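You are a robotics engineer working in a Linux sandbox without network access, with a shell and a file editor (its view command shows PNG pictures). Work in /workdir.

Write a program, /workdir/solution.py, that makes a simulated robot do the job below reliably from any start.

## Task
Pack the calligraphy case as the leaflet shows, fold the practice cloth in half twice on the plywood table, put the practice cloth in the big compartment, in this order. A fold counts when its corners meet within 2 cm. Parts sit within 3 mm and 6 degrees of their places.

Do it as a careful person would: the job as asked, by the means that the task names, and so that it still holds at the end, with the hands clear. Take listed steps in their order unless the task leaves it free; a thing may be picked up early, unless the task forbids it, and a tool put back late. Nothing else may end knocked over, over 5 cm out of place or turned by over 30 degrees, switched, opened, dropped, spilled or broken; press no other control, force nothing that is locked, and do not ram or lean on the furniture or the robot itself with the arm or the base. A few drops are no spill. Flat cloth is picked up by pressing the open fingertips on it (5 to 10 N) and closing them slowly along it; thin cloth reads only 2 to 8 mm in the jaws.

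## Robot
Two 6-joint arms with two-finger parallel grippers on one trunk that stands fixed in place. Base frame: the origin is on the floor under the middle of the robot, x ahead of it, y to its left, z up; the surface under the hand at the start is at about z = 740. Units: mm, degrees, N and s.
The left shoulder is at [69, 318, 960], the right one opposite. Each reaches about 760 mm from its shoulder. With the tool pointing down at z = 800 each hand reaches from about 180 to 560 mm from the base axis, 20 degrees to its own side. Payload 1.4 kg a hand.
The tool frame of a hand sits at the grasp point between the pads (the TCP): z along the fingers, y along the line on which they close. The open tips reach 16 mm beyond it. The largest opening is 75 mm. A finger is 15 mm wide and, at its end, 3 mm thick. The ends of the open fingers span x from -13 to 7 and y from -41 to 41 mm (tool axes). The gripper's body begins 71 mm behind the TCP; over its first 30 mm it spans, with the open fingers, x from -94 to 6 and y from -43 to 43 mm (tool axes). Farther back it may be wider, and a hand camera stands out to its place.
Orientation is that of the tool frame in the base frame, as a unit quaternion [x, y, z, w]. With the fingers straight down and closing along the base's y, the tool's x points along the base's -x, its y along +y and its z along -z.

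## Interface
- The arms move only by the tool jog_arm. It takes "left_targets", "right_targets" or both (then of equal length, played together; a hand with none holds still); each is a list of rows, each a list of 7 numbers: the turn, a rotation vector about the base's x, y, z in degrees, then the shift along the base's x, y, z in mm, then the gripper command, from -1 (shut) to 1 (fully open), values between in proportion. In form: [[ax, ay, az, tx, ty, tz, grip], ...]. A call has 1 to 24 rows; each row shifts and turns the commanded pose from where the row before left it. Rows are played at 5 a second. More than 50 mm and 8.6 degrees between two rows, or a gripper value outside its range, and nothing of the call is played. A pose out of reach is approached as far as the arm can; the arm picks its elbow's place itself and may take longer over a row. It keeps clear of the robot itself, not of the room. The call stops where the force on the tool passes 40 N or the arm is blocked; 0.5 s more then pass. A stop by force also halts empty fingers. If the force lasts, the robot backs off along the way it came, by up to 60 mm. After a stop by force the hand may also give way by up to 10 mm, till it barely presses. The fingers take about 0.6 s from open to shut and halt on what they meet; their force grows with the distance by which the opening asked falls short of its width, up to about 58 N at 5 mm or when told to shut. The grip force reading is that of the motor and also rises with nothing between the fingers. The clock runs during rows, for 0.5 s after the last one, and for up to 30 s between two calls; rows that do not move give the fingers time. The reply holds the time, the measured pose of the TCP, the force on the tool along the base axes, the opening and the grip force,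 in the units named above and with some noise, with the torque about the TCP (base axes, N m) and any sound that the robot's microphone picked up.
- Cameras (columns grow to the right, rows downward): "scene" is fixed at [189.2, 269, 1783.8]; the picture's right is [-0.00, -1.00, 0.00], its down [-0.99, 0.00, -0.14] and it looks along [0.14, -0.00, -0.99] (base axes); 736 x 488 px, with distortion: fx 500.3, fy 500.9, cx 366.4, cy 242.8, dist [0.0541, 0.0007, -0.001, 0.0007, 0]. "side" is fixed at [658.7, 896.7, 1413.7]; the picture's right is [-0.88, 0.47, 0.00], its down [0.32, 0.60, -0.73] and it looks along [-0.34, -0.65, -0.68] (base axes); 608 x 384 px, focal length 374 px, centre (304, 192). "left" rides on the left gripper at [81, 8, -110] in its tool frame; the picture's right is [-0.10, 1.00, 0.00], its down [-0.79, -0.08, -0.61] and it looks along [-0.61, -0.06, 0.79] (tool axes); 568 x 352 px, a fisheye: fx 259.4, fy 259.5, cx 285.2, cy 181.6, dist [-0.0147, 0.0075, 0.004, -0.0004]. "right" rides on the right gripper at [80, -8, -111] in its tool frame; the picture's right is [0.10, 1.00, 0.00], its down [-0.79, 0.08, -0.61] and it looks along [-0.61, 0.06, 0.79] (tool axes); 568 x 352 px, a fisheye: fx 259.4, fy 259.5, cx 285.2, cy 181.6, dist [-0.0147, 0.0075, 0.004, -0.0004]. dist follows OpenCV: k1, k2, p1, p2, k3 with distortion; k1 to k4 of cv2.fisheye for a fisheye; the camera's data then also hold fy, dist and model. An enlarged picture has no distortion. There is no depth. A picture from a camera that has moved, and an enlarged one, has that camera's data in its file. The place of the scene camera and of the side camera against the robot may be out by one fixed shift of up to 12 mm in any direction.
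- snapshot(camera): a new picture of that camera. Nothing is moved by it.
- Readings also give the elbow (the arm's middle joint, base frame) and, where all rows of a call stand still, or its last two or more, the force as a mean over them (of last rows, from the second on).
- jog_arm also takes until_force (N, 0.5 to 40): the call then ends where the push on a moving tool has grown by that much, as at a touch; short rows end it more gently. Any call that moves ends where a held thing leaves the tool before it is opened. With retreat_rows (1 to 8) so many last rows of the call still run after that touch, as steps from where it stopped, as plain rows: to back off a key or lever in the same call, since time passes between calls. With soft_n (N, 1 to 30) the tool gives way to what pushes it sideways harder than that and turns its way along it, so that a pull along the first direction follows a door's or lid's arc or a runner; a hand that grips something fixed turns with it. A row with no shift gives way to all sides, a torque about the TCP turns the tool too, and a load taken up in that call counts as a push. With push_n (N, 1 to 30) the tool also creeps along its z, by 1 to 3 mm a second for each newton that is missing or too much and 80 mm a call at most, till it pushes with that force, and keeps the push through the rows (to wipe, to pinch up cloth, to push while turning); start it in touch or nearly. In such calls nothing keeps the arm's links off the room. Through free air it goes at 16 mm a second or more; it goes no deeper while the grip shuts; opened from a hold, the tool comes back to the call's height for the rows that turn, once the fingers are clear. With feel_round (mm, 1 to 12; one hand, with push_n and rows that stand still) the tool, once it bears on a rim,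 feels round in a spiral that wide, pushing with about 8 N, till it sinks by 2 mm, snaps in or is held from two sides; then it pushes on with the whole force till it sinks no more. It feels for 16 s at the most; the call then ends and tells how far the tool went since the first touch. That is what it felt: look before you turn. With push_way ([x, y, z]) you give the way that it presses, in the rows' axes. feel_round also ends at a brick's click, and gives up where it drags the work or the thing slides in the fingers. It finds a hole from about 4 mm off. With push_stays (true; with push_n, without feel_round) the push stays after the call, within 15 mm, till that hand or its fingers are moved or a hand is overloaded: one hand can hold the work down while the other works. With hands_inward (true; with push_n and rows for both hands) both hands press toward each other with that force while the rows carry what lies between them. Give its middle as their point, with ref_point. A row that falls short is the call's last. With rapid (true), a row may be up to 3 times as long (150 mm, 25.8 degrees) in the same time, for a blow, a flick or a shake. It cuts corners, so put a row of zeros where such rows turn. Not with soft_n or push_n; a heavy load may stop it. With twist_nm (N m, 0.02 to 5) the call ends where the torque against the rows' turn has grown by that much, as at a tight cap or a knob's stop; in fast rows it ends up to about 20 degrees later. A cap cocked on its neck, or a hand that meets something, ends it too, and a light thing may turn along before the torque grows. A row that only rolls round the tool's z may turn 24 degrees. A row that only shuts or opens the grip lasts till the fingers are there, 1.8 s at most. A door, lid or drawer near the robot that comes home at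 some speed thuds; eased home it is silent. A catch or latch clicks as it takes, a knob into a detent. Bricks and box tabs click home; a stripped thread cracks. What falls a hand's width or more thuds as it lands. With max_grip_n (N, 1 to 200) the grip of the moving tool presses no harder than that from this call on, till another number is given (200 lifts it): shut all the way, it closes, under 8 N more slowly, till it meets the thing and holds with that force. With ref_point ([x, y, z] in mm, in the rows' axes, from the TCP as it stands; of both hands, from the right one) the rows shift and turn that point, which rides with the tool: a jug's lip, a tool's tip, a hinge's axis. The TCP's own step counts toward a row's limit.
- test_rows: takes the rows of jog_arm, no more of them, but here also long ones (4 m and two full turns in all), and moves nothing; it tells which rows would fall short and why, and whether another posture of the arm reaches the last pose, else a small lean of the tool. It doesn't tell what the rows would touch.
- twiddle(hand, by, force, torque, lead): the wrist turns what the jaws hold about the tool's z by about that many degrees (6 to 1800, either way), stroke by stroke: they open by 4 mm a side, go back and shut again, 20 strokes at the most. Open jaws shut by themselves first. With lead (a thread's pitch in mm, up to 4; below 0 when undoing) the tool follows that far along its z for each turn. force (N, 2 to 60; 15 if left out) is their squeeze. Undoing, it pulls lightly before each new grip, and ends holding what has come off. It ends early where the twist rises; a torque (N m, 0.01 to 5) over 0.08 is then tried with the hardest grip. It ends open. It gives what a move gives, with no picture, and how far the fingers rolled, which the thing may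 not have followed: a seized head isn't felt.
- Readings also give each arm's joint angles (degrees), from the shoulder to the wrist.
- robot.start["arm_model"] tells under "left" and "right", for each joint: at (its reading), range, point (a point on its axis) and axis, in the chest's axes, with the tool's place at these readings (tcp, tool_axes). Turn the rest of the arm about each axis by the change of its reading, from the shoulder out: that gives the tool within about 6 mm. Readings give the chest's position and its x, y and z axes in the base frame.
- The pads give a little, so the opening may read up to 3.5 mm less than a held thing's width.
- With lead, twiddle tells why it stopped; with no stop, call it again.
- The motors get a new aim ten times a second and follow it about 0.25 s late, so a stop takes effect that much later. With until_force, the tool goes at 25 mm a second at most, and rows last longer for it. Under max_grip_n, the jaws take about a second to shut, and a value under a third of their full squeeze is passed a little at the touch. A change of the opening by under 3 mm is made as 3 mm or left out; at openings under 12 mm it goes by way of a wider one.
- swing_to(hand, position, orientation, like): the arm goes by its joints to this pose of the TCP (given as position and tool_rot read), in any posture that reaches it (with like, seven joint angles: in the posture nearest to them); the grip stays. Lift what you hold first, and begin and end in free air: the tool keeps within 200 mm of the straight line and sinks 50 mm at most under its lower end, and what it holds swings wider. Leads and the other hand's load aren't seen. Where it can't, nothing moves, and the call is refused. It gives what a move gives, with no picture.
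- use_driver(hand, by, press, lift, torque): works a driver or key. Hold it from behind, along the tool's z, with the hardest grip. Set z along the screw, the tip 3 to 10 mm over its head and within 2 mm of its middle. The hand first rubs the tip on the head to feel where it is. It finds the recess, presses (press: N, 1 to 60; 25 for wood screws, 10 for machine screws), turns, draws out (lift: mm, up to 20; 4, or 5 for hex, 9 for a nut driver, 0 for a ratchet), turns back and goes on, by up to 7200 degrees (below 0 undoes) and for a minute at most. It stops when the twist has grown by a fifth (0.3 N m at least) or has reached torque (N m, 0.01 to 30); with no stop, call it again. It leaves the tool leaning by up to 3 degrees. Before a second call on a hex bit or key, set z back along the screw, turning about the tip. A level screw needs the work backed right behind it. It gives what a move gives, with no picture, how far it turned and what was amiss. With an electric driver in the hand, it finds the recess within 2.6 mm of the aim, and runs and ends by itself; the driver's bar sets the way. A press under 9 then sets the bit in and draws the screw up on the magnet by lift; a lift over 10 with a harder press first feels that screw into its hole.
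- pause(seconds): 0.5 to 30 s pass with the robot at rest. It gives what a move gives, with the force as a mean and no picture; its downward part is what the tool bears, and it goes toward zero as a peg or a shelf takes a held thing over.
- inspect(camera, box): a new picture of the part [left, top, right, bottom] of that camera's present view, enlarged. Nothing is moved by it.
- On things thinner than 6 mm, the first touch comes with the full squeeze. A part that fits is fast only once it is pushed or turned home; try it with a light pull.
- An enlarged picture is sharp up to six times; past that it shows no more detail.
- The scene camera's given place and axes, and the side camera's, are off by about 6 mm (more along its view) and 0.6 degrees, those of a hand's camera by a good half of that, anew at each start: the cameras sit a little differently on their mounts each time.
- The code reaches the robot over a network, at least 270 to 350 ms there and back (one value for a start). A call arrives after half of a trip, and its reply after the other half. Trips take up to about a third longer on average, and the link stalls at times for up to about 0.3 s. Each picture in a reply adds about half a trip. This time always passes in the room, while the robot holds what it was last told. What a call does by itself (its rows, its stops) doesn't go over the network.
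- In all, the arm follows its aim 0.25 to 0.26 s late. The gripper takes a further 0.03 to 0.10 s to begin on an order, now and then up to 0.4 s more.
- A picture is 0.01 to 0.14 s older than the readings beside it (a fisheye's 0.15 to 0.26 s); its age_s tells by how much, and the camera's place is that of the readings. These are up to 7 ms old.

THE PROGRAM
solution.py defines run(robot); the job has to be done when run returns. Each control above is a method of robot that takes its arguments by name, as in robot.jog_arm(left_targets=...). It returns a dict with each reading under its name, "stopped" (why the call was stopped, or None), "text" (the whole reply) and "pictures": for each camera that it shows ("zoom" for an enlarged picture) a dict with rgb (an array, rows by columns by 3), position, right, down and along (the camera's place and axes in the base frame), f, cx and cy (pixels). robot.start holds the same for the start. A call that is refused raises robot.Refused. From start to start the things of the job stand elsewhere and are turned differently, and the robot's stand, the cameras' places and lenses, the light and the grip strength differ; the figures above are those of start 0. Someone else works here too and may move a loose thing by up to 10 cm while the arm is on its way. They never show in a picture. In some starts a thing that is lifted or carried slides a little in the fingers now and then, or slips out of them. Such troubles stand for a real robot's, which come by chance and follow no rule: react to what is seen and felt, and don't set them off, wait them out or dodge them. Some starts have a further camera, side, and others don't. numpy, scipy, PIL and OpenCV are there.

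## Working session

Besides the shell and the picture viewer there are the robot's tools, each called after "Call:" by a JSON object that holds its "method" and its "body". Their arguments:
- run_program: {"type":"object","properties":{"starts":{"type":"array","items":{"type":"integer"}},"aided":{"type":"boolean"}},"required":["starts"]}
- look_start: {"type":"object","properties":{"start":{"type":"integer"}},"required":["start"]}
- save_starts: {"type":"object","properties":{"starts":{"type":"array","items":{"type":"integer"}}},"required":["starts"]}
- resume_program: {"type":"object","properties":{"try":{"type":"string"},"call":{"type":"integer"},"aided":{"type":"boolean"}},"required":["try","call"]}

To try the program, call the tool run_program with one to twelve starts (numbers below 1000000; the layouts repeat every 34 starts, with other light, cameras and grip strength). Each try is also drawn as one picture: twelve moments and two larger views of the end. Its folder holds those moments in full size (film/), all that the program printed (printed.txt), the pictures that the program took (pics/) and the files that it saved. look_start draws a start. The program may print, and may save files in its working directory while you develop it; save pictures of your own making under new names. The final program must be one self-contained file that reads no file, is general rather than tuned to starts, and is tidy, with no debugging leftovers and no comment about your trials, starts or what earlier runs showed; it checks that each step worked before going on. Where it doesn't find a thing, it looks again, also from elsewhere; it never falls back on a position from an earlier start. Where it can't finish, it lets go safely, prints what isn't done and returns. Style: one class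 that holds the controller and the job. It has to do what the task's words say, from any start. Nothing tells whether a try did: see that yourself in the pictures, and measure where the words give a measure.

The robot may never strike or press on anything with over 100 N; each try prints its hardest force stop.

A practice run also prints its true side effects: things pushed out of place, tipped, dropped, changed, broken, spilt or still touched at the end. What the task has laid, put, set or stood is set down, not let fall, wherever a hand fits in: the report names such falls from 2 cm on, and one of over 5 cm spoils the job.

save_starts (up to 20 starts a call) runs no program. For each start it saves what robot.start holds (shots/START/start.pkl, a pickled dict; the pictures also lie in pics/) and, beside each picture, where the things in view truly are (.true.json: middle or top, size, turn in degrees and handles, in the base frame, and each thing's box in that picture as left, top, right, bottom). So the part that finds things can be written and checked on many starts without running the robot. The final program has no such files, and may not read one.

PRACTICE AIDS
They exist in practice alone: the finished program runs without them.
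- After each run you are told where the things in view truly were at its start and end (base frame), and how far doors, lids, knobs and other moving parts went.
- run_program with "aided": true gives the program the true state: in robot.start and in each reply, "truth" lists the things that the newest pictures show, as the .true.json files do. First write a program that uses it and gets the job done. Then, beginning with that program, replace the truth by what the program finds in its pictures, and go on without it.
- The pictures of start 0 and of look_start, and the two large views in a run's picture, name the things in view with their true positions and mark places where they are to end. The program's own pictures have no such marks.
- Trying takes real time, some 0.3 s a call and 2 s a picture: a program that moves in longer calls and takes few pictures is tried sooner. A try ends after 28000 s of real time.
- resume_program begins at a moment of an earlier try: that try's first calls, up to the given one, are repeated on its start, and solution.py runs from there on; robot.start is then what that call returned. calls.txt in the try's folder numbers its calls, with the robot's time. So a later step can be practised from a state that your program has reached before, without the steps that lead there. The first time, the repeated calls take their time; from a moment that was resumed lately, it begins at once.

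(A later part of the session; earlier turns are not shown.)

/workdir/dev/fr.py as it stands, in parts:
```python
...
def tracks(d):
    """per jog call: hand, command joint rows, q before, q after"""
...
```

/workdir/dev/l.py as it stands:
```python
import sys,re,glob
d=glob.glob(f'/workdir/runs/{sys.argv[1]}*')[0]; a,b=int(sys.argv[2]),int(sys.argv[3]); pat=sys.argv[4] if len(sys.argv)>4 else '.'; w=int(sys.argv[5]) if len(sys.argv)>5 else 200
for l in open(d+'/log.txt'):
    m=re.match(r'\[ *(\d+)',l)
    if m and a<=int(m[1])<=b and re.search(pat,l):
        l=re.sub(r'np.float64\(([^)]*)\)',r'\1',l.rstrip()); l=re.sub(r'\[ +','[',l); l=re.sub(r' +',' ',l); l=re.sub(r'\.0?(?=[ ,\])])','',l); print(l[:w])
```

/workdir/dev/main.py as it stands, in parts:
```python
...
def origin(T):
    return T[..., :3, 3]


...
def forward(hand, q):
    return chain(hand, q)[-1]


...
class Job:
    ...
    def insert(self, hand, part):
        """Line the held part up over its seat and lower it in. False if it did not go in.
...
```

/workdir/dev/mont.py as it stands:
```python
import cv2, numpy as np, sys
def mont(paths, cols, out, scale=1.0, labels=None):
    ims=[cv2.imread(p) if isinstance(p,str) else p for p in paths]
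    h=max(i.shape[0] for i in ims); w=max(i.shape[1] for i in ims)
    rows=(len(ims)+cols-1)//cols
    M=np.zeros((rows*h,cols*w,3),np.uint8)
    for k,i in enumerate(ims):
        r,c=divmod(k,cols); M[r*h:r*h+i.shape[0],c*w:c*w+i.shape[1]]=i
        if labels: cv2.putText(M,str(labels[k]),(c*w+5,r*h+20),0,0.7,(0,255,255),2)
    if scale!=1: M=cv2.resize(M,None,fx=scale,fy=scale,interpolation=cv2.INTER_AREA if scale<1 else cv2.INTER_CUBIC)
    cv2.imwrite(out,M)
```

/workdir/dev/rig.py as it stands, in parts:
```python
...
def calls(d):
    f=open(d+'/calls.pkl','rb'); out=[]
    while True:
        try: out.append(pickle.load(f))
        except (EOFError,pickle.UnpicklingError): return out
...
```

Call:
{"method": "run_program", "body": {"starts": [0,13,33,3,31,35], "aided": true}}

```text
start 0: the program ran to its end; ended at 588 s after 353 calls; force stops 0; side effects: none; picture: runs/016_start0/film.png
truly, at the start (base frame, mm): beige writing brush middle [413.0, 578.0, 764.0], turned -90.0 degrees; brass paperweight middle [363.0, 670.0, 748.0], turned 84.0 degrees; brown writing brush middle [413.0, 538.0, 764.0], turned -90.0 degrees; brass paperweight middle [473.0, 623.0, 758.0], turned -90.0 degrees; ink stone middle [256.0, 414.0, 760.0], turned 9.0 degrees; black ink bottle middle [486.0, 493.0, 782.0], turned -90.0 degrees; stone seal middle [459.0, 388.0, 768.0], turned 10.0 degrees; seal paste pot middle [567.0, 606.0, 760.0], turned 93.0 degrees; ink stone cover middle [408.0, 455.0, 757.0], turned -90.0 degrees; paste pot cover middle [551.0, 484.0, 763.0], turned -132.0 degrees; practice cloth middle [414.0, 219.0, 741.0], its own corners [[240.0, 364.0, 741.0], [237.0, 90.0, 741.0], [580.0, 82.0, 741.0], [583.0, 355.0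, 741.0]], 100% lying open; plywood table top [598.0, 205.0, 740.0], turned 90.0 degrees; big compartment top [398.0, -45.0, 744.0], turned -90.0 degrees; calligraphy case middle [398.0, -140.0, 753.0], turned -90.0 degrees; calligraphy parts board middle [413.0, 525.0, 750.0], turned -90.0 degrees
truly, at the end (base frame, mm): beige writing brush middle [401.0, -148.0, 763.0], turned -90.0 degrees; brass paperweight middle [365.0, 674.0, 748.0], turned 87.0 degrees; brown writing brush middle [401.0, -178.0, 763.0], turned -90.0 degrees; brass paperweight middle [473.0, 623.0, 758.0], turned -90.0 degrees; ink stone middle [333.0, -276.0, 763.0], turned -90.0 degrees; black ink bottle middle [486.0, 493.0, 782.0], turned -90.0 degrees; stone seal middle [459.0, 388.0, 768.0], turned 10.0 degrees; seal paste pot middle [568.0, 604.0, 760.0], turned 91.0 degrees; ink stone cover middle [408.0, 455.0, 757.0], turned -90.0 degrees; paste pot cover middle [551.0, 484.0, 763.0], turned -132.0 degrees; practice cloth middle [414.0, 219.0, 741.0], its own corners [[240.0, 364.0, 741.0], [237.0, 90.0, 741.0], [580.0, 82.0, 741.0], [583.0, 355.0, 741.0]], 100% lying open; plywood table top [598.0, 205.0, 740.0], turned 90.0 degrees; big compartment top [398.0, -45.0, 744.0], turned -90.0 degrees; calligraphy case middle [398.0, -140.0, 753.0], turned -90.0 degrees; blue letter tile middle [438.0, -489.0, 780.0], turned -90.0 degrees; orange letter tile middle [438.0, -531.0, 780.0], turned -90.0 degrees
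FAILED paperweight a pose is out of the left arm's reach 151
FAILED paperweight a pose is out of the left arm's reach 151
FAILED paste pot the paste pot would not go into its place 306
FAILED TypeError("'NoneType' object is not subscriptable") at call 353

start 13: the program ran to its end; ended at 1917 s after 1128 calls; force stops 0; side effects: none; picture: runs/016_start13/film.png
truly, at the start (base frame, mm): beige writing brush middle [411.0, 567.0, 764.0], turned -91.0 degrees; brass paperweight middle [252.0, 634.0, 758.0], turned -110.0 degrees; brown writing brush middle [411.0, 527.0, 764.0], turned -91.0 degrees; brass paperweight middle [453.0, 649.0, 756.0], turned -2.0 degrees; ink stone middle [297.0, 446.0, 760.0], turned -91.0 degrees; black ink bottle middle [522.0, 686.0, 756.0], turned 1.0 degrees; stone seal middle [288.0, 383.0, 768.0], turned 176.0 degrees; seal paste pot middle [564.0, 438.0, 760.0], turned -158.0 degrees; ink stone cover middle [404.0, 445.0, 757.0], turned -91.0 degrees; paste pot cover middle [545.0, 504.0, 763.0], turned -91.0 degrees; practice cloth middle [414.0, 219.0, 741.0], its own corners [[240.0, 364.0, 741.0], [237.0, 90.0, 741.0], [580.0, 82.0, 741.0], [583.0, 355.0, 741.0]], 100% lying open; plywood table top [598.0, 205.0, 740.0], turned 90.0 degrees; big compartment top [398.0, -45.0, 744.0], turned -90.0 degrees; calligraphy case middle [398.0, -140.0, 753.0], turned -90.0 degrees; calligraphy parts board middle [410.0, 515.0, 750.0], turned -91.0 degrees
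truly, at the end (base frame, mm): beige writing brush middle [399.0, -148.0, 763.0], turned -90.0 degrees; brass paperweight middle [455.0, -212.0, 764.0], turned -90.0 degrees; brown writing brush middle [401.0, -178.0, 763.0], turned -90.0 degrees; brass paperweight middle [331.0, -47.0, 753.0], turned 179.0 degrees; ink stone middle [334.0, -276.0, 763.0], turned 90.0 degrees; black ink bottle middle [400.0, -9.0, 777.0], turned 162.0 degrees; stone seal middle [401.0, -77.0, 772.0], turned -30.0 degrees; seal paste pot middle [484.0, -278.0, 763.0], turned -100.0 degrees; ink stone cover middle [333.0, -276.0, 775.0], turned -90.0 degrees; paste pot cover middle [484.0, -277.0, 781.0], turned 120.0 degrees; practice cloth middle [414.0, 219.0, 741.0], its own corners [[240.0, 364.0, 741.0], [237.0, 90.0, 741.0], [580.0, 82.0, 741.0], [583.0, 355.0, 741.0]], 100% lying open; plywood table top [598.0, 205.0, 740.0], turned 90.0 degrees; big compartment top [398.0, -45.0, 744.0], turned -90.0 degrees; calligraphy parts board middle [410.0, 515.0, 750.0], turned -91.0 degrees; blue letter tile middle [438.0, -489.0, 780.0], turned -90.0 degrees; orange letter tile middle [438.0, -531.0, 780.0], turned -90.0 degrees
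FAILED paperweight the paperweight would not go into its place 355
FAILED seal the seal would not go into its place 1057
FAILED ink bottle the ink bottle was not found 1128

start 33: the program ran to its end; ended at 1292 s after 711 calls; force stops 0; side effects: none; picture: runs/016_start33/film.png
truly, at the start (base frame, mm): beige writing brush middle [413.0, 528.0, 764.0], turned -90.0 degrees; brass paperweight middle [265.0, 436.0, 758.0], turned -58.0 degrees; brown writing brush middle [413.0, 488.0, 764.0], turned -90.0 degrees; brass paperweight middle [405.0, 613.0, 749.0], turned 84.0 degrees; ink stone middle [283.0, 341.0, 758.0], turned 12.0 degrees; black ink bottle middle [265.0, 532.0, 782.0], turned -39.0 degrees; stone seal middle [628.0, 529.0, 750.0], turned 137.0 degrees; seal paste pot middle [593.0, 584.0, 756.0], turned 157.0 degrees; ink stone cover middle [408.0, 405.0, 757.0], turned -90.0 degrees; paste pot cover middle [548.0, 467.0, 763.0], turned -90.0 degrees; practice cloth middle [414.0, 169.0, 741.0], its own corners [[240.0, 314.0, 741.0], [237.0, 40.0, 741.0], [581.0, 32.0, 741.0], [583.0, 305.0, 741.0]], 100% lying open; plywood table top [598.0, 155.0, 740.0], turned 90.0 degrees; big compartment top [398.0, -95.0, 744.0], turned -90.0 degrees; calligraphy case middle [398.0, -190.0, 753.0], turned -90.0 degrees; calligraphy parts board middle [413.0, 475.0, 750.0], turned -90.0 degrees
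truly, at the end (base frame, mm): beige writing brush middle [402.0, -199.0, 763.0], turned -91.0 degrees; brass paperweight middle [340.0, -133.0, 753.0], turned 120.0 degrees; brown writing brush middle [400.0, -228.0, 763.0], turned -90.0 degrees; brass paperweight middle [454.0, -263.0, 764.0], turned -91.0 degrees; ink stone middle [479.0, -83.0, 755.0], turned 22.0 degrees; black ink bottle middle [265.0, 532.0, 782.0], turned -39.0 degrees; stone seal middle [333.0, -102.0, 772.0], turned 124.0 degrees; seal paste pot middle [352.0, -48.0, 755.0], turned 3.0 degrees; ink stone cover middle [408.0, 405.0, 757.0], turned -90.0 degrees; paste pot cover middle [548.0, 467.0, 763.0], turned -90.0 degrees; practice cloth middle [443.0, 85.0, 746.0], its own corners [[337.0, 285.0, 741.0], [249.0, 26.0, 741.0], [537.0, -56.0, 741.0], [625.0, 110.0, 743.0]], 77% lying open; plywood table top [598.0, 155.0, 740.0], turned 90.0 degrees; big compartment top [400.0, -95.0, 744.0], turned -90.0 degrees; calligraphy case middle [399.0, -190.0, 753.0], turned -90.0 degrees; calligraphy parts board middle [413.0, 475.0, 750.0], turned -90.0 degrees; calligraphy leaflet middle [715.0, -88.0, 873.0], turned -57.0 degrees
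FAILED paperweight the paperweight would not go into its place 346
FAILED paste pot the paste pot would not go into its place 467
FAILED ink stone the ink stone would not go into its place 601
FAILED pot cover no hand can take the pot cover where it lies 601
FAILED stone cover no hand can take the stone cover where it lies 601
FAILED seal the seal would not go into its place 711
FAILED ink bottle no hand can take the ink bottle where it lies 711

start 3: the program ran to its end; ended at 1583 s after 1118 calls; force stops 0; side effects: none; picture: runs/016_start3/film.png
truly, at the start (base frame, mm): beige writing brush middle [413.0, 528.0, 764.0], turned -90.0 degrees; brass paperweight middle [498.0, 610.0, 749.0], turned -85.0 degrees; brown writing brush middle [413.0, 488.0, 764.0], turned -90.0 degrees; brass paperweight middle [529.0, 567.0, 758.0], turned -81.0 degrees; ink stone middle [238.0, 375.0, 758.0], turned -5.0 degrees; black ink bottle middle [486.0, 443.0, 782.0], turned -90.0 degrees; stone seal middle [558.0, 520.0, 777.0], turned 13.0 degrees; seal paste pot middle [512.0, 383.0, 760.0], turned 121.0 degrees; ink stone cover middle [408.0, 405.0, 757.0], turned -90.0 degrees; paste pot cover middle [548.0, 467.0, 763.0], turned -90.0 degrees; practice cloth middle [414.0, 170.0, 741.0], its own corners [[240.0, 314.0, 741.0], [237.0, 40.0, 741.0], [580.0, 32.0, 741.0], [583.0, 305.0, 741.0]], 100% lying open; plywood table top [598.0, 155.0, 740.0], turned 90.0 degrees; big compartment top [398.0, -95.0, 744.0], turned -90.0 degrees; calligraphy case middle [398.0, -190.0, 753.0], turned -90.0 degrees; calligraphy parts board middle [413.0, 475.0, 750.0], turned -90.0 degrees
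truly, at the end (base frame, mm): beige writing brush middle [399.0, -199.0, 763.0], turned -90.0 degrees; brass paperweight middle [453.0, -263.0, 764.0], turned 89.0 degrees; brown writing brush middle [400.0, -228.0, 763.0], turned -90.0 degrees; brass paperweight middle [342.0, -262.0, 764.0], turned 89.0 degrees; ink stone middle [225.0, 380.0, 756.0], turned 2.0 degrees; black ink bottle middle [423.0, -305.0, 785.0], turned -151.0 degrees; stone seal middle [422.0, -353.0, 780.0], turned 1.0 degrees; seal paste pot middle [484.0, -327.0, 763.0], turned 4.0 degrees; ink stone cover middle [396.0, -130.0, 752.0], turned -91.0 degrees; paste pot cover middle [483.0, -326.0, 781.0], turned 175.0 degrees; practice cloth middle [414.0, 170.0, 741.0], its own corners [[240.0, 314.0, 741.0], [237.0, 40.0, 741.0], [580.0, 32.0, 741.0], [583.0, 305.0, 741.0]], 100% lying open; plywood table top [598.0, 155.0, 740.0], turned 90.0 degrees; big compartment top [398.0, -95.0, 744.0], turned -90.0 degrees; calligraphy case middle [398.0, -190.0, 753.0], turned -90.0 degrees; blue letter tile middle [438.0, -539.0, 780.0], turned -90.0 degrees; sign post middle [498.0, -567.0, 810.0], turned -90.0 degrees
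FAILED ink stone the left arm was stopped on its way 279
FAILED stone cover the stone cover would not go into its place 1016

start 31: the program ran to its end; ended at 541 s after 315 calls; force stops 1, the hardest at 40 N; side effects: none; picture: runs/016_start31/film.png
truly, at the start (base frame, mm): beige writing brush middle [463.0, 578.0, 764.0], turned -90.0 degrees; brass paperweight middle [453.0, 642.0, 758.0], turned 39.0 degrees; brown writing brush middle [463.0, 538.0, 764.0], turned -90.0 degrees; brass paperweight middle [345.0, 668.0, 749.0], turned 84.0 degrees; ink stone middle [289.0, 487.0, 758.0], turned 0.0 degrees; black ink bottle middle [551.0, 694.0, 756.0], turned -2.0 degrees; stone seal middle [495.0, 407.0, 777.0], turned 136.0 degrees; seal paste pot middle [633.0, 602.0, 759.0], turned -9.0 degrees; ink stone cover middle [618.0, 428.0, 757.0], turned 1.0 degrees; paste pot cover middle [598.0, 517.0, 763.0], turned -90.0 degrees; practice cloth middle [464.0, 219.0, 741.0], its own corners [[290.0, 363.0, 741.0], [288.0, 91.0, 741.0], [630.0, 83.0, 741.0], [630.0, 354.0, 749.0]], 100% lying open; plywood table top [648.0, 205.0, 740.0], turned 90.0 degrees; big compartment top [448.0, -45.0, 744.0], turned -90.0 degrees; calligraphy case middle [448.0, -140.0, 753.0], turned -90.0 degrees; calligraphy parts board middle [463.0, 525.0, 750.0], turned -90.0 degrees
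truly, at the end (base frame, mm): beige writing brush middle [450.0, -149.0, 763.0], turned -90.0 degrees; brass paperweight middle [453.0, 642.0, 758.0], turned 39.0 degrees; brown writing brush middle [451.0, -3.0, 750.0], turned -90.0 degrees; brass paperweight middle [458.0, -81.0, 753.0], turned 101.0 degrees; ink stone middle [289.0, 487.0, 758.0], turned 0.0 degrees; black ink bottle middle [551.0, 694.0, 756.0], turned -2.0 degrees; stone seal middle [483.0, 360.0, 751.0], turned 177.0 degrees; seal paste pot middle [633.0, 602.0, 759.0], turned -9.0 degrees; ink stone cover middle [618.0, 428.0, 757.0], turned 1.0 degrees; paste pot cover middle [598.0, 517.0, 763.0], turned -90.0 degrees; practice cloth middle [464.0, 219.0, 741.0], its own corners [[290.0, 363.0, 741.0], [288.0, 91.0, 741.0], [630.0, 83.0, 741.0], [630.0, 354.0, 749.0]], 100% lying open; plywood table top [648.0, 205.0, 740.0], turned 90.0 degrees; big compartment top [448.0, -45.0, 744.0], turned -90.0 degrees; calligraphy parts board middle [463.0, 525.0, 750.0], turned -90.0 degrees; blue letter tile middle [488.0, -489.0, 780.0], turned -90.0 degrees; orange letter tile middle [488.0, -531.0, 780.0], turned -90.0 degrees
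FAILED brown brush no hand can take the brown brush where it lies 103
FAILED paperweight the paperweight would not go into its place 293
  r = _umath_linalg.det(a, signature=signature)
FAILED LinAlgError('SVD did not converge') at call 315

start 35: the program ran to its end; ended at 928 s after 508 calls; force stops 0; side effects: none; picture: runs/016_start35/film.png
truly, at the start (base frame, mm): beige writing brush middle [413.0, 428.0, 764.0], turned -90.0 degrees; brass paperweight middle [324.0, 514.0, 755.0], turned 175.0 degrees; brown writing brush middle [413.0, 388.0, 764.0], turned -90.0 degrees; brass paperweight middle [436.0, 490.0, 758.0], turned 83.0 degrees; ink stone middle [263.0, 242.0, 758.0], turned 175.0 degrees; black ink bottle middle [401.0, 340.0, 782.0], turned 24.0 degrees; stone seal middle [563.0, 237.0, 768.0], turned 34.0 degrees; seal paste pot middle [546.0, 291.0, 760.0], turned -90.0 degrees; ink stone cover middle [422.0, 244.0, 755.0], turned 174.0 degrees; paste pot cover middle [548.0, 367.0, 763.0], turned -90.0 degrees; practice cloth middle [414.0, 70.0, 741.0], its own corners [[240.0, 214.0, 741.0], [237.0, -60.0, 741.0], [580.0, -68.0, 741.0], [583.0, 205.0, 741.0]], 100% lying open; plywood table top [598.0, 55.0, 740.0], turned 90.0 degrees; big compartment top [398.0, -195.0, 744.0], turned -90.0 degrees; calligraphy parts board middle [413.0, 375.0, 750.0], turned -90.0 degrees; calligraphy case middle [398.0, -290.0, 753.0], turned -90.0 degrees
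truly, at the end (base frame, mm): beige writing brush middle [401.0, -299.0, 763.0], turned -90.0 degrees; brass paperweight middle [455.0, -364.0, 764.0], turned -90.0 degrees; brown writing brush middle [400.0, -329.0, 763.0], turned -90.0 degrees; brass paperweight middle [341.0, -364.0, 764.0], turned -90.0 degrees; ink stone middle [333.0, -426.0, 763.0], turned 90.0 degrees; black ink bottle middle [423.0, -408.0, 785.0], turned -129.0 degrees; stone seal middle [422.0, -454.0, 780.0], turned 0.0 degrees; seal paste pot middle [484.0, -428.0, 763.0], turned 40.0 degrees; ink stone cover middle [333.0, -425.0, 775.0], turned -89.0 degrees; paste pot cover middle [485.0, -428.0, 781.0], turned 147.0 degrees; practice cloth middle [414.0, 70.0, 741.0], its own corners [[240.0, 214.0, 741.0], [237.0, -59.0, 741.0], [580.0, -68.0, 741.0], [583.0, 205.0, 741.0]], 100% lying open; plywood table top [598.0, 55.0, 740.0], turned 90.0 degrees; big compartment top [398.0, -195.0, 744.0], turned -90.0 degrees; calligraphy case middle [398.0, -290.0, 753.0], turned -90.0 degrees; blue letter tile middle [438.0, -639.0, 780.0], turned -90.0 degrees; calligraphy parts board middle [413.0, 375.0, 750.0], turned -90.0 degrees
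```

```bash
cd /workdir; python dev/l.py 016_start0 128 240 'recog|PICK|INSERT|PACKED|PLAN|STOP|dest|hold|gap left [0-9.]* ->' 230 | sed -e 's/cpu [0-9.]*//' -e 's/change \[[^]]*\]//' | head -50; grep -A14 -m1 Traceback runs/016_start0/log.txt | grep -E 'line|Error' | cut -c1-120
```

```text
[129 223] hold right True [135] [0.92]  beside 3.83 above 12.8 off [0.42 -1.09 -0.68 3.5 -0.31 10.79]  true [([403, -179, 774], -91, 89)] est [401.6 -181.5 773.8] yaw -0.8 lean 1.2
[131 226] hold right True [139] [0.98]  beside 3.12 above 12.6 off [0.87 -0.89 -0.02 3 0.14 10.98]  true [([403, -178, 774], -90, 89)] est [401.1 -181.1 774 ] yaw -0.1 lean 1.2
[133 228] hold right True [140] [1]  beside 3.11 above 12.7 off [1.13 -0.82 -0.09 2.89 0.58 11.16]  true [([402, -178, 774], -90, 89)] est [401 -180.6 774.2] yaw -0.2 lean 1.4
[135 231] hold right True [138] [0.94]  beside 1.41 above 2.8 off [0.26 -0.07 -0.07 0.92 -0.93 2.71]  true [([401, -180, 766], -90, 90)] est [399.1 -182.1 765.7] yaw -0.1 lean 0.3
[135 231] INSERT brown brush True
[138 236] recognise brown brush merit 1.06 [(0.97, 0.42), (0.64, 0.41)] [398.3 -180.4 763 ] yaw -0.1 lean 0 moved [0.2 0.8 -0 ] true [([401, -178, 763], -90, 90)]
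[138 236] PACKED brown brush beside 0.85 above 0.05
[138 236] PLAN paperweight left grasp [0 -0 10.5] cost 0 tool [364 669 760] tilt 0 q [45 71 -44 -26 0 -51]
[141 244] recognise paperweight merit 1.36 [(0.9, 0.97), (0.95, 0.97)] [364.9 668.6 749 ] yaw 173.7 lean 0.4 moved [0.8 -0.4 0 ] true [([363, 670, 748], 84, 90), ([473, 623, 758], -90, 0)]
[147 258] gap left 34 -> 33.6
[151 260] recognise paperweight merit 1.16 [(0.83, 0.91), (0.58, 0.68)] [361.1 676.4 749 ] yaw 177 lean 0 moved [-3.8 7.7 -0 ] true [([365, 674, 748], 87, 90), ([473, 623, 758], -90, 0)]
[151 260] PICK paperweight False gap 33.6
[151 260] PLAN paperweight left grasp [2.1 -0 11.1] cost 0 tool [359 676 760] tilt 8 q [48 65 -34 -35 -6 -51]
[151 260] PLAN paperweight left grasp [-4.1 0 11.4] cost 0 tool [470 622 769] tilt 15 q [37 72 -51 -33 -9 -37]
[151 260] PLAN paste pot left grasp [-6.9 -4 11.7] cost 0 tool [562 601 772] tilt 30 q [31 72 -48 -54 -1 -1]
[154 268] recognise paste pot merit 0.57 [(0.88, 0.04), (0.88, 0.04), (0.86, 0.04)] [568.9 605.7 759.8] yaw -3.2 lean 0.2 moved [0.2 0.6 -0.2] true [([567, 606, 760], 93, 0)]
[154 268] PICK paste pot False gap 59.7
[160 277] recognise paperweight merit 1.31 [(0.95, 0.95), (0.72, 0.92)] [366.6 673.5 749 ] yaw -2.9 lean 0.1 moved None true [([365, 674, 748], 87, 90), ([473, 623, 758], -90, 0)]
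[161 277] recognise paperweight merit 1.27 [(0.93, 0.92), (0.75, 0.7)] [474.5 622.1 758 ] yaw -0.7 lean 0.1 moved None true [([365, 674, 748], 87, 90), ([473, 623, 758], -90, 0)]
[162 277] recognise paste pot merit 0.97 [(0.95, 0.39)] [569.1 605 760.1] yaw -1.2 lean 0.3 moved None true [([567, 606, 760], 93, 0)]
[163 277] recognise ink stone merit 0.98 [(0.97, 0.37), (0.29, 0.42), (0.37, 0.38)] [256.6 412.3 759.9] yaw 99 lean 0.2 moved None true [([256, 414, 760], 9, 0)]
[164 277] recognise ink stone merit 0.37 [(0.39, 0.3), (0.33, 0.3), (0.27, 0.34)] [611.9 -459.2 751 ] yaw -0.2 lean 0.1 moved None true [([256, 414, 760], 9, 0)]
[165 277] recognise pot cover merit 1.23 [(0.95, 0.8)] [552.8 482.4 763.5] yaw -1.2 lean 0.2 moved None true [([551, 484, 763], -132, 0)]
[166 277] recognise stone cover merit 0.89 [(0.81, 0.49), (0.55, 0.57), (0.37, 0.56)] [408.7 453 757.5] yaw -0 lean 0.1 moved None true [([408, 455, 757], -90, 0)]
[167 277] recognise seal merit 0.77 [(0.61, 0.49), (0.76, 0.38), (0.42, 0.45), (0.39, 0.23), (0.46, 0.34)] [459.8 386.5 768 ] yaw 11.9 lean 0.1 moved None true [([459, 388, 768], 10, 0)]
[168 277] recognise ink bottle merit 0.95 [(0.81, 0.59), (0.4, 0.36), (0.4, 0.39), (0.4, 0.35)] [487.2 491.2 782 ] yaw 0.3 lean 0.1 moved None true [([486, 493, 782], -90, 0)]
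[169 277] recognise ink bottle merit 0.50 [(0.43, 0.57), (0.34, 0.54), (0.32, 0.55), (0.33, 0.46)] [261.8 -428.2 756 ] yaw -4.2 lean 90 moved None true [([486, 493, 782], -90, 0)]
[170 277] recognise ink bottle merit 0.46 [(0.35, 0.57), (0.33, 0.55), (0.38, 0.47), (0.4, 0.59)] [259.5 -415.7 773 ] yaw 1.3 lean 0.1 moved None true [([486, 493, 782], -90, 0)]
[171 277] recognise ink bottle merit 0.42 [(0.36, 0.59), (0.3, 0.61), (0.31, 0.43), (0.33, 0.44)] [584.3 840.6 756 ] yaw 75.3 lean 90 moved None true [([486, 493, 782], -90, 0)]
[171 277] PLAN paste pot left grasp [-6.9 -4 11.7] cost 0 tool [562 601 772] tilt 30 q [31 73 -48 -54 -1 -2]
[174 296] recognise paste pot merit 0.71 [(0.91, 0.11), (0.92, 0.11), (0.9, 0.11)] [568 607.3 760.1] yaw -1.3 lean 0.1 moved [-1.1 2.3 -0 ] true [([567, 606, 760], 93, 0)]
[180 311] gap left 70 -> 69.5
[182 313] recognise paste pot merit 0.69 [(0.91, 0.1), (0.92, 0.1), (0.91, 0.1)] [569.4 604.8 760 ] yaw -2.4 lean 0.1 moved [1.4 -2.4 -0.1] true [([567, 606, 760], 93, 0)]
[182 313] PICK paste pot False gap 69.5
[182 313] PLAN paste pot left grasp [-6.9 -4 18.2] cost 2 tool [562 601 778] tilt 30 q [31 73 -50 -52 -1 -3]
[185 316] recognise paste pot merit 0.64 [(0.88, 0.08), (0.88, 0.07), (0.86, 0.08)] [569.6 605.3 759.9] yaw -4.1 lean 0.1 moved [0.2 0.4 -0.1] true [([567, 606, 760], 93, 0)]
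[189 326] gap left 70 -> 69.5
[192 328] recognise paste pot merit 0.73 [(0.91, 0.12), (0.91, 0.12), (0.92, 0.12)] [569.6 604.4 760.1] yaw 0.1 lean 0.1 moved [-0.1 -0.8 0.2] true [([567, 606, 760], 93, 0)]
[192 328] PICK paste pot False gap 69.5
[192 328] PLAN paste pot left grasp [-9.7 0 11.1] cost 0 tool [560 604 771] tilt 38 q [34 68 -37 -63 -20 -28]
[195 333] recognise paste pot merit 0.43 [(0.77, 0.01), (0.78, 0.01), (0.78, 0.01)] [570.1 603.3 760 ] yaw 1.4 lean 0.1 moved [0.5 -1.2 -0 ] true [([568, 605, 760], 91, 0)]
[195 333] PICK paste pot False gap 59.7
[200 339] recognise paperweight merit 1.27 [(0.93, 0.95), (0.69, 0.92)] [366.4 673.5 749 ] yaw -3 lean 0.1 moved None true [([365, 674, 748], 87, 90), ([473, 623, 758], -90, 0)]
[201 339] recognise paperweight merit 1.27 [(0.93, 0.92), (0.66, 0.61)] [474.3 622.1 758 ] yaw -0.7 lean 0.1 moved None true [([365, 674, 748], 87, 90), ([473, 623, 758], -90, 0)]
[202 339] recognise paste pot merit 0.96 [(0.94, 0.39)] [569.9 603.9 760.1] yaw -1.1 lean 0.2 moved None true [([568, 605, 760], 91, 0)]
[203 339] recognise ink stone merit 0.99 [(0.98, 0.37), (0.35, 0.44), (0.35, 0.49)] [256.4 412.3 759.9] yaw 99 lean 0.2 moved None true [([256, 414, 760], 9, 0)]
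[204 339] recognise ink stone merit 0.29 [(0.3, 0.32), (0.29, 0.34), (0.27, 0.37)] [611.5 -461 751 ] yaw 8.3 lean 0 moved None true [([256, 414, 760], 9, 0)]
[205 339] recognise pot cover merit 1.22 [(0.95, 0.79)] [552.6 482.4 763.5] yaw -1.1 lean 0.2 moved None true [([551, 484, 763], -132, 0)]
[206 339] recognise stone cover merit 0.93 [(0.84, 0.49), (0.45, 0.56), (0.37, 0.56)] [408.5 453 757.5] yaw -0 lean 0.1 moved None true [([408, 455, 757], -90, 0)]
[207 339] recognise seal merit 0.72 [(0.61, 0.5), (0.7, 0.4), (0.57, 0.3), (0.39, 0.23), (0.47, 0.33)] [459.6 386.5 768 ] yaw 11.8 lean 0.1 moved None true [([459, 388, 768], 10, 0)]
  File "solution.py", line 6, in work
  File "/workdir/dev/rig.py", line 53, in new
  File "/workdir/dev/main.py", line 1746, in pack
  File "/workdir/dev/rig.py", line 53, in new
  File "/workdir/dev/main.py", line 1588, in pick
  File "/workdir/dev/main.py", line 1181, in travel
```

```bash
cd /workdir; python dev/l.py 016_start0 138 194 'move|localise' 170 | sed -e 's/cpu [0-9.]*//' -e 's/sd \[.*//' | head -44
```

```text
[138 236] localise right True tries 1 [713 8] [0.87 1 ] corr [0.05 0.02 -0.01 0.11 -0.08 0.55] 
[138 236] recognise brown brush merit 1.06 [(0.97, 0.42), (0.64, 0.41)] [398.3 -180.4 763 ] yaw -0.1 lean 0 moved [0.2 0.8 -0 ] true [([401, -178, 763], -90, 90)]
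[139 240] move right to [335.9 -396.3 999.9] err [-0.8 -3.1 2 ] [-0.6 -0.2 -0.2] lead [-0 -1.1 -0.8 0.7 -0.1 0.5] gap 36.3
[140 244] move left to [364.1 669 794.5] err [8.7 7.6 4.8] [1.3 -0.6 1.1] lead [0.5 -2.6 6.5 -3.5 0.2 -2.3] gap 44.6
[141 244] localise left True tries 1 [0 98] [0 1] corr [0.09 0.31 0.01 3.11 -0.58 0.45] 
[141 244] recognise paperweight merit 1.36 [(0.9, 0.97), (0.95, 0.97)] [364.9 668.6 749 ] yaw 173.7 lean 0.4 moved [0.8 -0.4 0 ] true [([363, 670, 748], 84, 90), ([473, 6
[142 248] move left to [365 668.5 777.4] err [5.8 -0 -3.1] [-0.3 0.1 0.5] lead [0.7 -2.3 6.1 -3.1 0.8 -1.9] gap 33.6
[143 250] move left to [365 668.5 777.4] err [5.9 1.7 -1.7] [-0.2 -0.4 0.7] lead [0.6 -2.2 6.1 -3.1 1.1 -2.1] gap 33.6
[144 252] move left to [365 668.5 777.4] err [6.3 3.5 -2.2] [0.1 -0.5 0.6] lead [0.7 -2.3 6.2 -2.9 1.1 -1.9] gap 33.6
[145 254] move left to [365 668.6 759.5] err [9.6 7.8 11.3] [1.3 -1.4 0.7] lead [0.7 -2.6 6.6 -3.4 1 -2 ] gap 33.6
[146 256] move left to [365 668.6 759.5] err [10.4 8.8 10.5] [1.6 -1.6 0.4] lead [0.7 -2.3 5.8 -2.6 0.9 -1.7] gap 33.6
[148 260] move left to [374 676.5 812.6] err [10.1 5 0.3] [0.8 -0.9 0.5] lead [0.4 -6.9 10.6 -3.9 0.1 -1.1] gap 33.6
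[151 260] localise left True tries 4 [0 85] [0 0.61] corr [0.07 0.03 -0.07 0.36 -0.18 -0.28] 
[151 260] recognise paperweight merit 1.16 [(0.83, 0.91), (0.58, 0.68)] [361.1 676.4 749 ] yaw 177 lean 0 moved [-3.8 7.7 -0 ] true [([365, 674, 748], 87, 90), ([473, 623
[152 268] move left to [561.7 601.2 806.7] err [8.8 -6 -1.3] [-0.6 -0.6 -0 ] lead [0.4 -1.6 4.9 -2.7 -0.4 -0.5] gap 59.7
[154 268] localise left True tries 1 [0 46] [0 0.98] corr [0.16 0.21 0.01 1.55 -1.26 1.02] 
[154 268] recognise paste pot merit 0.57 [(0.88, 0.04), (0.88, 0.04), (0.86, 0.04)] [568.9 605.7 759.8] yaw -3.2 lean 0.2 moved [0.2 0.6 -0.2] true [([567, 606, 760], 93,
[155 274] move left to [117.7 565.3 1000.1] err [5.1 -2 -2.8] [0.1 0.2 2.5] lead [1.4 -1.1 0.2 1.4 0.6 -2.7] gap 59.7
[156 277] move right to [144.7 -571.9 997.2] err [-1.1 -3.2 -5 ] [0.7 0.1 -0.6] lead [0.1 -0.2 0.8 -0.4 0.7 -0.5] gap 36.3
[160 277] recognise paperweight merit 1.31 [(0.95, 0.95), (0.72, 0.92)] [366.6 673.5 749 ] yaw -2.9 lean 0.1 moved None true [([365, 674, 748], 87, 90), ([473, 623, 758],
[161 277] recognise paperweight merit 1.27 [(0.93, 0.92), (0.75, 0.7)] [474.5 622.1 758 ] yaw -0.7 lean 0.1 moved None true [([365, 674, 748], 87, 90), ([473, 623, 758], 
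[162 277] recognise paste pot merit 0.97 [(0.95, 0.39)] [569.1 605 760.1] yaw -1.2 lean 0.3 moved None true [([567, 606, 760], 93, 0)]
[163 277] recognise ink stone merit 0.98 [(0.97, 0.37), (0.29, 0.42), (0.37, 0.38)] [256.6 412.3 759.9] yaw 99 lean 0.2 moved None true [([256, 414, 760], 9, 0)]
[164 277] recognise ink stone merit 0.37 [(0.39, 0.3), (0.33, 0.3), (0.27, 0.34)] [611.9 -459.2 751 ] yaw -0.2 lean 0.1 moved None true [([256, 414, 760], 9, 0)]
[165 277] recognise pot cover merit 1.23 [(0.95, 0.8)] [552.8 482.4 763.5] yaw -1.2 lean 0.2 moved None true [([551, 484, 763], -132, 0)]
[166 277] recognise stone cover merit 0.89 [(0.81, 0.49), (0.55, 0.57), (0.37, 0.56)] [408.7 453 757.5] yaw -0 lean 0.1 moved None true [([408, 455, 757], -90, 0)]
[167 277] recognise seal merit 0.77 [(0.61, 0.49), (0.76, 0.38), (0.42, 0.45), (0.39, 0.23), (0.46, 0.34)] [459.8 386.5 768 ] yaw 11.9 lean 0.1 moved None true [([459, 38
[168 277] recognise ink bottle merit 0.95 [(0.81, 0.59), (0.4, 0.36), (0.4, 0.39), (0.4, 0.35)] [487.2 491.2 782 ] yaw 0.3 lean 0.1 moved None true [([486, 493, 782], -90
[169 277] recognise ink bottle merit 0.50 [(0.43, 0.57), (0.34, 0.54), (0.32, 0.55), (0.33, 0.46)] [261.8 -428.2 756 ] yaw -4.2 lean 90 moved None true [([486, 493, 782],
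[170 277] recognise ink bottle merit 0.46 [(0.35, 0.57), (0.33, 0.55), (0.38, 0.47), (0.4, 0.59)] [259.5 -415.7 773 ] yaw 1.3 lean 0.1 moved None true [([486, 493, 782], 
[171 277] recognise ink bottle merit 0.42 [(0.36, 0.59), (0.3, 0.61), (0.31, 0.43), (0.33, 0.44)] [584.3 840.6 756 ] yaw 75.3 lean 90 moved None true [([486, 493, 782], -
[172 296] move left to [562.1 601.1 806.7] err [20.7 -0.6 15.3] [0.9 -3.2 -0.7] lead [0.5 -2.4 7.1 -3.1 -0.1 -1.8] gap 59.7
[174 296] localise left False tries 1 [0 40] [0 0.93] corr [0 0 0 -0 0 -0] 
[174 296] recognise paste pot merit 0.71 [(0.91, 0.11), (0.92, 0.11), (0.9, 0.11)] [568 607.3 760.1] yaw -1.3 lean 0.1 moved [-1.1 2.3 -0 ] true [([567, 606, 760], 93, 0)
[175 300] move left to [561 603.4 791 ] err [6.5 2.3 2 ] [0.1 -1 0.3] lead [0.6 -1.3 4.9 -2.3 -0.6 -1.7] gap 69.5
[176 302] move left to [561 603.4 791 ] err [5.6 3.1 1.9] [-0.1 -0.9 0.4] lead [0.5 -1.4 5 -2.5 -0.4 -1.7] gap 69.5
[177 305] move left to [561 603.4 791 ] err [8.1 5 3.3] [0.3 -1.2 0.5] lead [0.5 -2.2 6.8 -3 -0.5 -1.8] gap 69.5
[178 307] move left to [561 603.4 771.7] err [11.6 4.2 16.3] [1.2 -2.1 0.3] lead [-0.1 -1.7 4.9 -2.1 0.6 -1.6] gap 69.5
[179 309] move left to [561 603.4 771.7] err [11.8 5.5 17 ] [0.8 -2.4 0.2] lead [0.5 -2 5.7 -2.5 -0.3 -1.7] gap 69.5
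[181 313] move left to [572.6 608.9 833.6] err [4.8 1.1 -16.4] [-0.2 0.4 0 ] lead [0.3 -5.1 5.2 -1.9 0 -0.5] gap 69.5
[182 313] localise left True tries 1 [0 46] [0 0.83] corr [-0.12 0.1 0.04 0.91 0.98 0.14] 
[182 313] recognise paste pot merit 0.69 [(0.91, 0.1), (0.92, 0.1), (0.91, 0.1)] [569.4 604.8 760 ] yaw -2.4 lean 0.1 moved [1.4 -2.4 -0.1] true [([567, 606, 760], 93, 0)
[183 316] move left to [562.3 601.1 813.1] err [7.5 -0.7 3.4] [-0.2 -0.8 -0.1] lead [-0.1 -3.7 6.6 -1.7 -0.2 -1.7] gap 59.7
[185 316] localise left True tries 1 [0 54] [0 0.98] corr [0.02 0.1 0.03 0.42 -0.07 0.1 ] 
```

```bash
cd /workdir; python dev/l.py 016_start0 90 141 'move left|STOP' 170 | tail -5; python - <<'E'
import sys; sys.path.insert(0,'dev')
from fr import *
C=[c for c in calls('runs/016_start0') if not isinstance(c[2],str)]
T=tracks('runs/016_start0')
for t in T:
    if t.n==140:
        print(np.c_[t.c.round(1),origin(forward('left',t.c)).round()]); print(t.q1.round(1),t.dt); print(C[140][2]['text'][:600])
E
```

```text
[105 180] move left to [392.6 -7.3 756.1] err [2.4 -0.7 6.1] [-0.2 -0.2 0 ] lead [-0.5 0.8 2 -1.6 0.6 -0.2] gap 10.6
[107 184] move left to [396.4 -12.6 807.7] err [1.9 1.6 -6.3] [0.1 0.5 0.2] lead [-0 -2.5 -0 0.6 0.2 -0.9] gap 35.5
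[109 190] move left to [309.5 393.1 1000.7] err [-0.5 0.8 -1.5] [0.2 0.2 0.2] lead [0.3 -1.4 0.8 0.8 0.3 -1.2] gap 35.5
[115 203] STOP jog_arm time_s: 203.1 | left_position: [310.4, 391.6, 997.7] | left_tool_rot: [-0.205, 0.979, -0.008, -0.009] | left_contact_force: [1.4, -0.1, 0.7] | left
[140 244] move left to [364.1 669 794.5] err [8.7 7.6 4.8] [1.3 -0.6 1.1] lead [0.5 -2.6 6.5 -3.5 0.2 -2.3] gap 44.6
[[  21.3    8.2    1.1   -8.    -0.4    1.5  303.   392.  1002. ]
 [  21.     9.2    0.5   -8.8   -0.8    2.4  310.   391.   999. ]
 [  23.9   16.1   -5.4  -10.4   -0.1   -3.5  333.   423.   987. ]
 [  26.4   21.9  -10.1  -11.2   -0.1   -8.6  348.   450.   974. ]
 [  28.9   27.7  -14.9  -12.    -0.1  -13.8  360.   478.   958. ]
 [  31.5   33.6  -19.7  -12.8   -0.1  -18.9  370.   506.   940. ]
 [  34.    39.4  -24.5  -13.6   -0.1  -24.   377.   535.   920. ]
 [  36.5   45.2  -29.2  -14.4   -0.1  -29.1  380.   564.   897. ]
 [  39.1   51.1  -34.   -15.2   -0.1  -34.3  381.   592.   872. ]
 [  41.6   56.9  -38.8  -16.    -0.   -39.4  378.   619.   846. ]
 [  44.1   62.7  -43.6  -16.8   -0.   -44.5  372.   646.   818. ]
 [  46.7   68.6  -48.4  -17.6   -0.   -49.6  363.   670.   789. ]
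 [  46.7   68.6  -48.4  -17.6   -0.   -49.6  363.   670.   789. ]
 [  46.7   68.6  -48.4  -17.6   -0.   -49.6  363.   670.   789. ]]
[ 46.1  71.2 -54.9 -14.1  -0.2 -47.3] 3.5999999999999943
time_s: 244.1
left_position: [371.6, 670.2, 795.2]
left_tool_rot: [0.01, 1.0, -0.015, -0.012]
left_contact_force: [-3.3, -4.0, 0.4]
left_mean force: [-6.13, -5.95, 0.64]
left_ft_torque: [-0.04, 0.05, 0.04]
left_finger_gap: 44.6
left_gripper_force: 0.0
left_joint angles: [-46.1, 71.2, 0.0, 35.1, 76.0, 89.8, -47.4]
left_elbow: [247.0, 494.9, 1045.1]
right_position: [334.9, -404.8, 1000.7]
right_tool_rot: [0.186, 0.981, -0.012, 0.057]
right_contact_force: [2.3, -0.6, -1.6]
right_mean force: [1.34, -0.04, -1.43]
right_ft_torque: [-0.03, -0.07, -0.07]
right_finger_gap: 36.3
right_gripper_force: 0.1
```

```bash
cd /workdir; python - <<'E'
import sys; sys.path.insert(0,'dev')
from fr import *
import glob
for d in sorted(glob.glob('runs/016*')):
    C=[c for c in calls(d) if not isinstance(c[2],str)]
    for n,c in enumerate(C):
        r=c[2]
        if r.get('stopped') or 'out of reach' in r.get('text',''):
            print(d[-7:],n,[k for k in c[1]],r.get('stopped'),[l for l in r['text'].split('\n') if not l.startswith(('left_','right_','time_s','chest'))][:3])
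E
```

```text
_start0 76 ['right_targets'] stopped in row 3 (right hand): the held thing left the tool; the commanded pose is now the measured one ["right joints allow a turn about the tool's z of: [70.0, -160.0]", 'stopped in row 3 (right hand): the held thing left the tool; the commanded pose is now the measured one']
_start0 115 ['right_targets'] stopped in row 3 (right hand): the held thing left the tool; the commanded pose is now the measured one ["right joints allow a turn about the tool's z of: [70.0, -160.0]", 'stopped in row 3 (right hand): the held thing left the tool; the commanded pose is now the measured one']
start13 70 ['right_targets'] stopped in row 3 (right hand): the held thing left the tool; the commanded pose is now the measured one ["right joints allow a turn about the tool's z of: [80.0, -160.0]", 'stopped in row 3 (right hand): the held thing left the tool; the commanded pose is now the measured one']
start13 89 ['left_targets'] stopped in row 3 (left hand): the held thing left the tool; the commanded pose is now the measured one ["left joints allow a turn about the tool's z of: [90.0, -150.0]", 'stopped in row 3 (left hand): the held thing left the tool; the commanded pose is now the measured one']
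start13 946 ['left_targets'] stopped in row 7 (left hand): the held thing left the tool; the commanded pose is now the measured one ["left joints allow a turn about the tool's z of: [100.0, -150.0]", 'stopped in row 7 (left hand): the held thing left the tool; the commanded pose is now the measured one']
start13 1093 ['left_targets'] stopped in row 5 (left hand): the held thing left the tool; the commanded pose is now the measured one ["left joints allow a turn about the tool's z of: [20.0, -220.0]", 'stopped in row 5 (left hand): the held thing left the tool; the commanded pose is now the measured one']
_start3 261 ['left_targets'] None ["left hand out of reach, approached as far as the arm can: row 4 (row 4: the arm would meet the robot's body; short by 3.0 mm and 0.0 degrees)", "left joints allow a turn about the tool's z of: [170.0, 0.0]"]
_start3 262 ['left_targets'] None ["left hand out of reach, approached as far as the arm can: row 1 (row 1: the arm would meet the robot's body; short by 10.0 mm and 1.0 degrees)", "left joints allow a turn about the tool's z of: [170.0, 0.0]"]
_start3 263 ['left_targets'] None ["left hand out of reach, approached as far as the arm can: row 1 (row 1: the arm would meet the robot's body; short by 11.0 mm and 1.0 degrees)", "left joints allow a turn about the tool's z of: [170.0, 0.0]"]
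_start3 271 ['left_targets'] None ["left hand out of reach, approached as far as the arm can: row 3 (row 3: the arm would meet the robot's body; short by 9.0 mm and 1.0 degrees)", "left joints allow a turn about the tool's z of: [170.0, 0.0]"]
_start3 272 ['left_targets'] None ["left hand out of reach, approached as far as the arm can: row 3 (row 3: the arm would meet the robot's body; short by 9.0 mm and 1.0 degrees)", "left joints allow a turn about the tool's z of: [170.0, 0.0]"]
_start3 273 ['left_targets'] None ["left hand out of reach, approached as far as the arm can: row 1 (row 1: the arm would meet the robot's body; short by 11.0 mm and 2.0 degrees)", "left joints allow a turn about the tool's z of: [170.0, 0.0]"]
_start3 274 ['left_targets'] None ["left hand out of reach, approached as far as the arm can: row 1 (row 1: the arm would meet the robot's body; short by 13.0 mm and 2.0 degrees)", "left joints allow a turn about the tool's z of: [170.0, 0.0]"]
_start3 279 ['left_targets'] None ["left hand out of reach, approached as far as the arm can: row 5 (row 5: the arm would meet the robot's body; short by 22.0 mm and 2.0 degrees)", "left joints allow a turn about the tool's z of: [170.0, -10.0]"]
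start31 92 ['left_targets'] stopped in row 3 (left hand): the held thing left the tool; the commanded pose is now the measured one ["left joints allow a turn about the tool's z of: [80.0, -150.0]", 'stopped in row 3 (left hand): the held thing left the tool; the commanded pose is now the measured one']
start31 180 ['right_targets'] stopped in row 6 (right hand): the force on the tool passed its limit at 40 N (the readings are from after the stop); the commanded pose is now the measured one ["right joints allow a turn about the tool's z of: [110.0, -130.0]", 'stops so far: 1, the hardest at 40 N', 'stopped in row 6 (right hand): the force on the tool passed its limit at 40 N (the readings are from after the stop); the commanded pose is now the measured one']
start33 92 ['left_targets'] stopped in row 3 (left hand): the held thing left the tool; the commanded pose is now the measured one ["left joints allow a turn about the tool's z of: [90.0, -150.0]", 'stopped in row 3 (left hand): the held thing left the tool; the commanded pose is now the measured one']
start33 212 ['left_targets'] stopped in row 6 (left hand): the held thing left the tool; the commanded pose is now the measured one ["left joints allow a turn about the tool's z of: [140.0, -100.0]", 'stopped in row 6 (left hand): the held thing left the tool; the commanded pose is now the measured one']
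start35 72 ['right_targets'] stopped in row 3 (right hand): the held thing left the tool; the commanded pose is now the measured one ["right joints allow a turn about the tool's z of: [100.0, -140.0]", 'stopped in row 3 (right hand): the held thing left the tool; the commanded pose is now the measured one']
start35 458 ['left_targets'] stopped in row 3 (left hand): the held thing left the tool; the commanded pose is now the measured one ["left joints allow a turn about the tool's z of: [210.0, -30.0]", 'stopped in row 3 (left hand): the held thing left the tool; the commanded pose is now the measured one']
```

```bash
cd /workdir; F='s/cpu [0-9.]*//; s/change \[[^]]*\]//; s/\[(0[^]]*\]//'; python dev/l.py 016_start31 86 200 'recog|PICK|INSERT|PACKED|PLAN|STOP|dest' 200 | sed -e "$F" | head -40; grep -n "test_rows" dev/*.py | head -5
```

```text
[88 137] recognise brown brush merit 1.09  [469.8 542.8 763.6] yaw -0.1 lean 0.5 moved [-0.2 -0.6 -0.4] true [([463, 538, 764], -90, 90)]
[92 145] STOP jog_arm time_s: 144.8 | left_position: [450.7, 534.2, 774.5] | left_tool_rot: [0.017, 0.999, 0.001, 0.039] | left_contact_force: [-0.5, -0.3, -0.3] | left_mean force: [-7.22, -4.83, 1.13
[94 146] PICK brown brush True gap 10.8
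[95 149] dest [0 135 10] yaw -0 lean 0 False
[103 164] recognise brown brush merit 1.02  [455.7 1.6 748.3] yaw -0.2 lean 0.7 moved [0.6 1.1 -0.2] true [([451, -3, 750], -90, 90)]
[103 164] PLAN paperweight left grasp [0 -0 10.5] cost 0 tool [354 674 759] tilt 0 q [47 65 -33 -31 0 -53]
[105 172] recognise paperweight merit 1.42 [(1, 0.95), (1, 0.97)] [354.5 674.1 748.9] yaw 172.7 lean 1.1 moved [1 0.1 -0.1] true [([453, 642, 758], 39, 0), ([345, 668, 749], 84, 0)]
[110 180] PICK paperweight True gap 15.8
[111 183] dest [-65 60 13] yaw -150 lean 0 False
[121 201] recognise paperweight merit 1.28  [388.9 -74.6 753 ] yaw -149.5 lean 0 moved [-0.8 0.5 -0.6] true [([453, 642, 758], 39, 0), ([382, -80, 753], 121, 0)]
[121 201] PLAN paperweight right grasp [0 -0 16] cost 2 tool [389 -75 769] tilt 0 q [35 46 -0 -46 1 -5]
[124 211] recognise paperweight merit 1.20  [388.7 -75.1 752.8] yaw -150.3 lean 0.6 moved [-0.1 -0.4 -0.2] true [([453, 642, 758], 39, 0), ([382, -80, 753], 121, 0)]
[132 224] PICK paperweight True gap 15.5
[133 228] dest [56 -73 24.5] yaw 180 lean 0 True
[180 293] STOP jog_arm time_s: 293.1 | left_position: [310, 400.3, 999.6] | left_tool_rot: [-0.159, 0.987, 0.015, -0.003] | left_contact_force: [-0.7, -0.1, -0.1] | left_ft_torque: [-0.02, 0.04, -0.01
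[180 293] move right STOPPED to [511.7 -209.2 784.8] err [62.2 11.2 3.3] [1.5 -7.3 -0.5] lead [-0 -0 0 -0 -0 0] gap 15.5
[180 293] INSERT paperweight False
[181 295] dest [0 60 13] yaw 180 lean 0 False
[191 316] recognise paperweight merit 1.18  [464.6 -76.3 753 ] yaw 9.8 lean 0 moved [0.2 -4.1 -7.8] true [([453, 642, 758], 39, 0), ([458, -81, 753], 101, 0)]
[191 316] PLAN paperweight right grasp [-0 0 16] cost 2 tool [465 -76 769] tilt 0 q [28 60 -28 -32 0 -18]
[193 319] recognise paperweight merit 1.29  [464.7 -77.2 752.9] yaw 10.9 lean 0.2 moved [0.1 -0.9 -0 ] true [([453, 642, 758], 39, 0), ([458, -81, 753], 101, 0)]
```

```bash
cd /workdir; cat dev/m.py; ls runs/016_start0/ov | sed -n 20,60p | tr '\n' ' '; python dev/m.py 2 0.6 runs/016_start0/ov/0154_rec.jpg runs/016_start0/ov/0195_rec.jpg runs/016_start0/ov/0141_rec.jpg runs/016_start31/ov/0103_rec.jpg
```

```text
import sys,glob,os; sys.path.insert(0,'/workdir/dev')
from mont import mont
fs=[f for a in sys.argv[3:] for f in sorted(glob.glob(a))]
mont(fs,int(sys.argv[1]),'/workdir/view/a.png',float(sys.argv[2]),[os.path.basename(f)[:-4] for f in fs])
0127_hold.jpg 0129_hold.jpg 0131_hold.jpg 0133_hold.jpg 0135_hold.jpg 0138_rec.jpg 0141_rec.jpg 0151_rec.jpg 0154_rec.jpg 0174_rec.jpg 0182_rec.jpg 0185_rec.jpg 0192_rec.jpg 0195_rec.jpg 0213_rec.jpg 0231_rec.jpg 0240_rec.jpg 0242_rec.jpg 0262_rec.jpg 0270_rec.jpg 0274_rec.jpg 0276_rec.jpg 0294_rec.jpg 0303_rec.jpg 0306_rec.jpg 0309_rec.jpg 0317_hold.jpg 0321_hold.jpg 0329_rec.jpg 0332_rec.jpg 0337_hold.jpg 0340_hold.jpg 0342_hold.jpg 0344_hold.jpg 0346_hold.jpg 0348_hold.jpg 0350_hold.jpg 0353_rec.jpg 
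```

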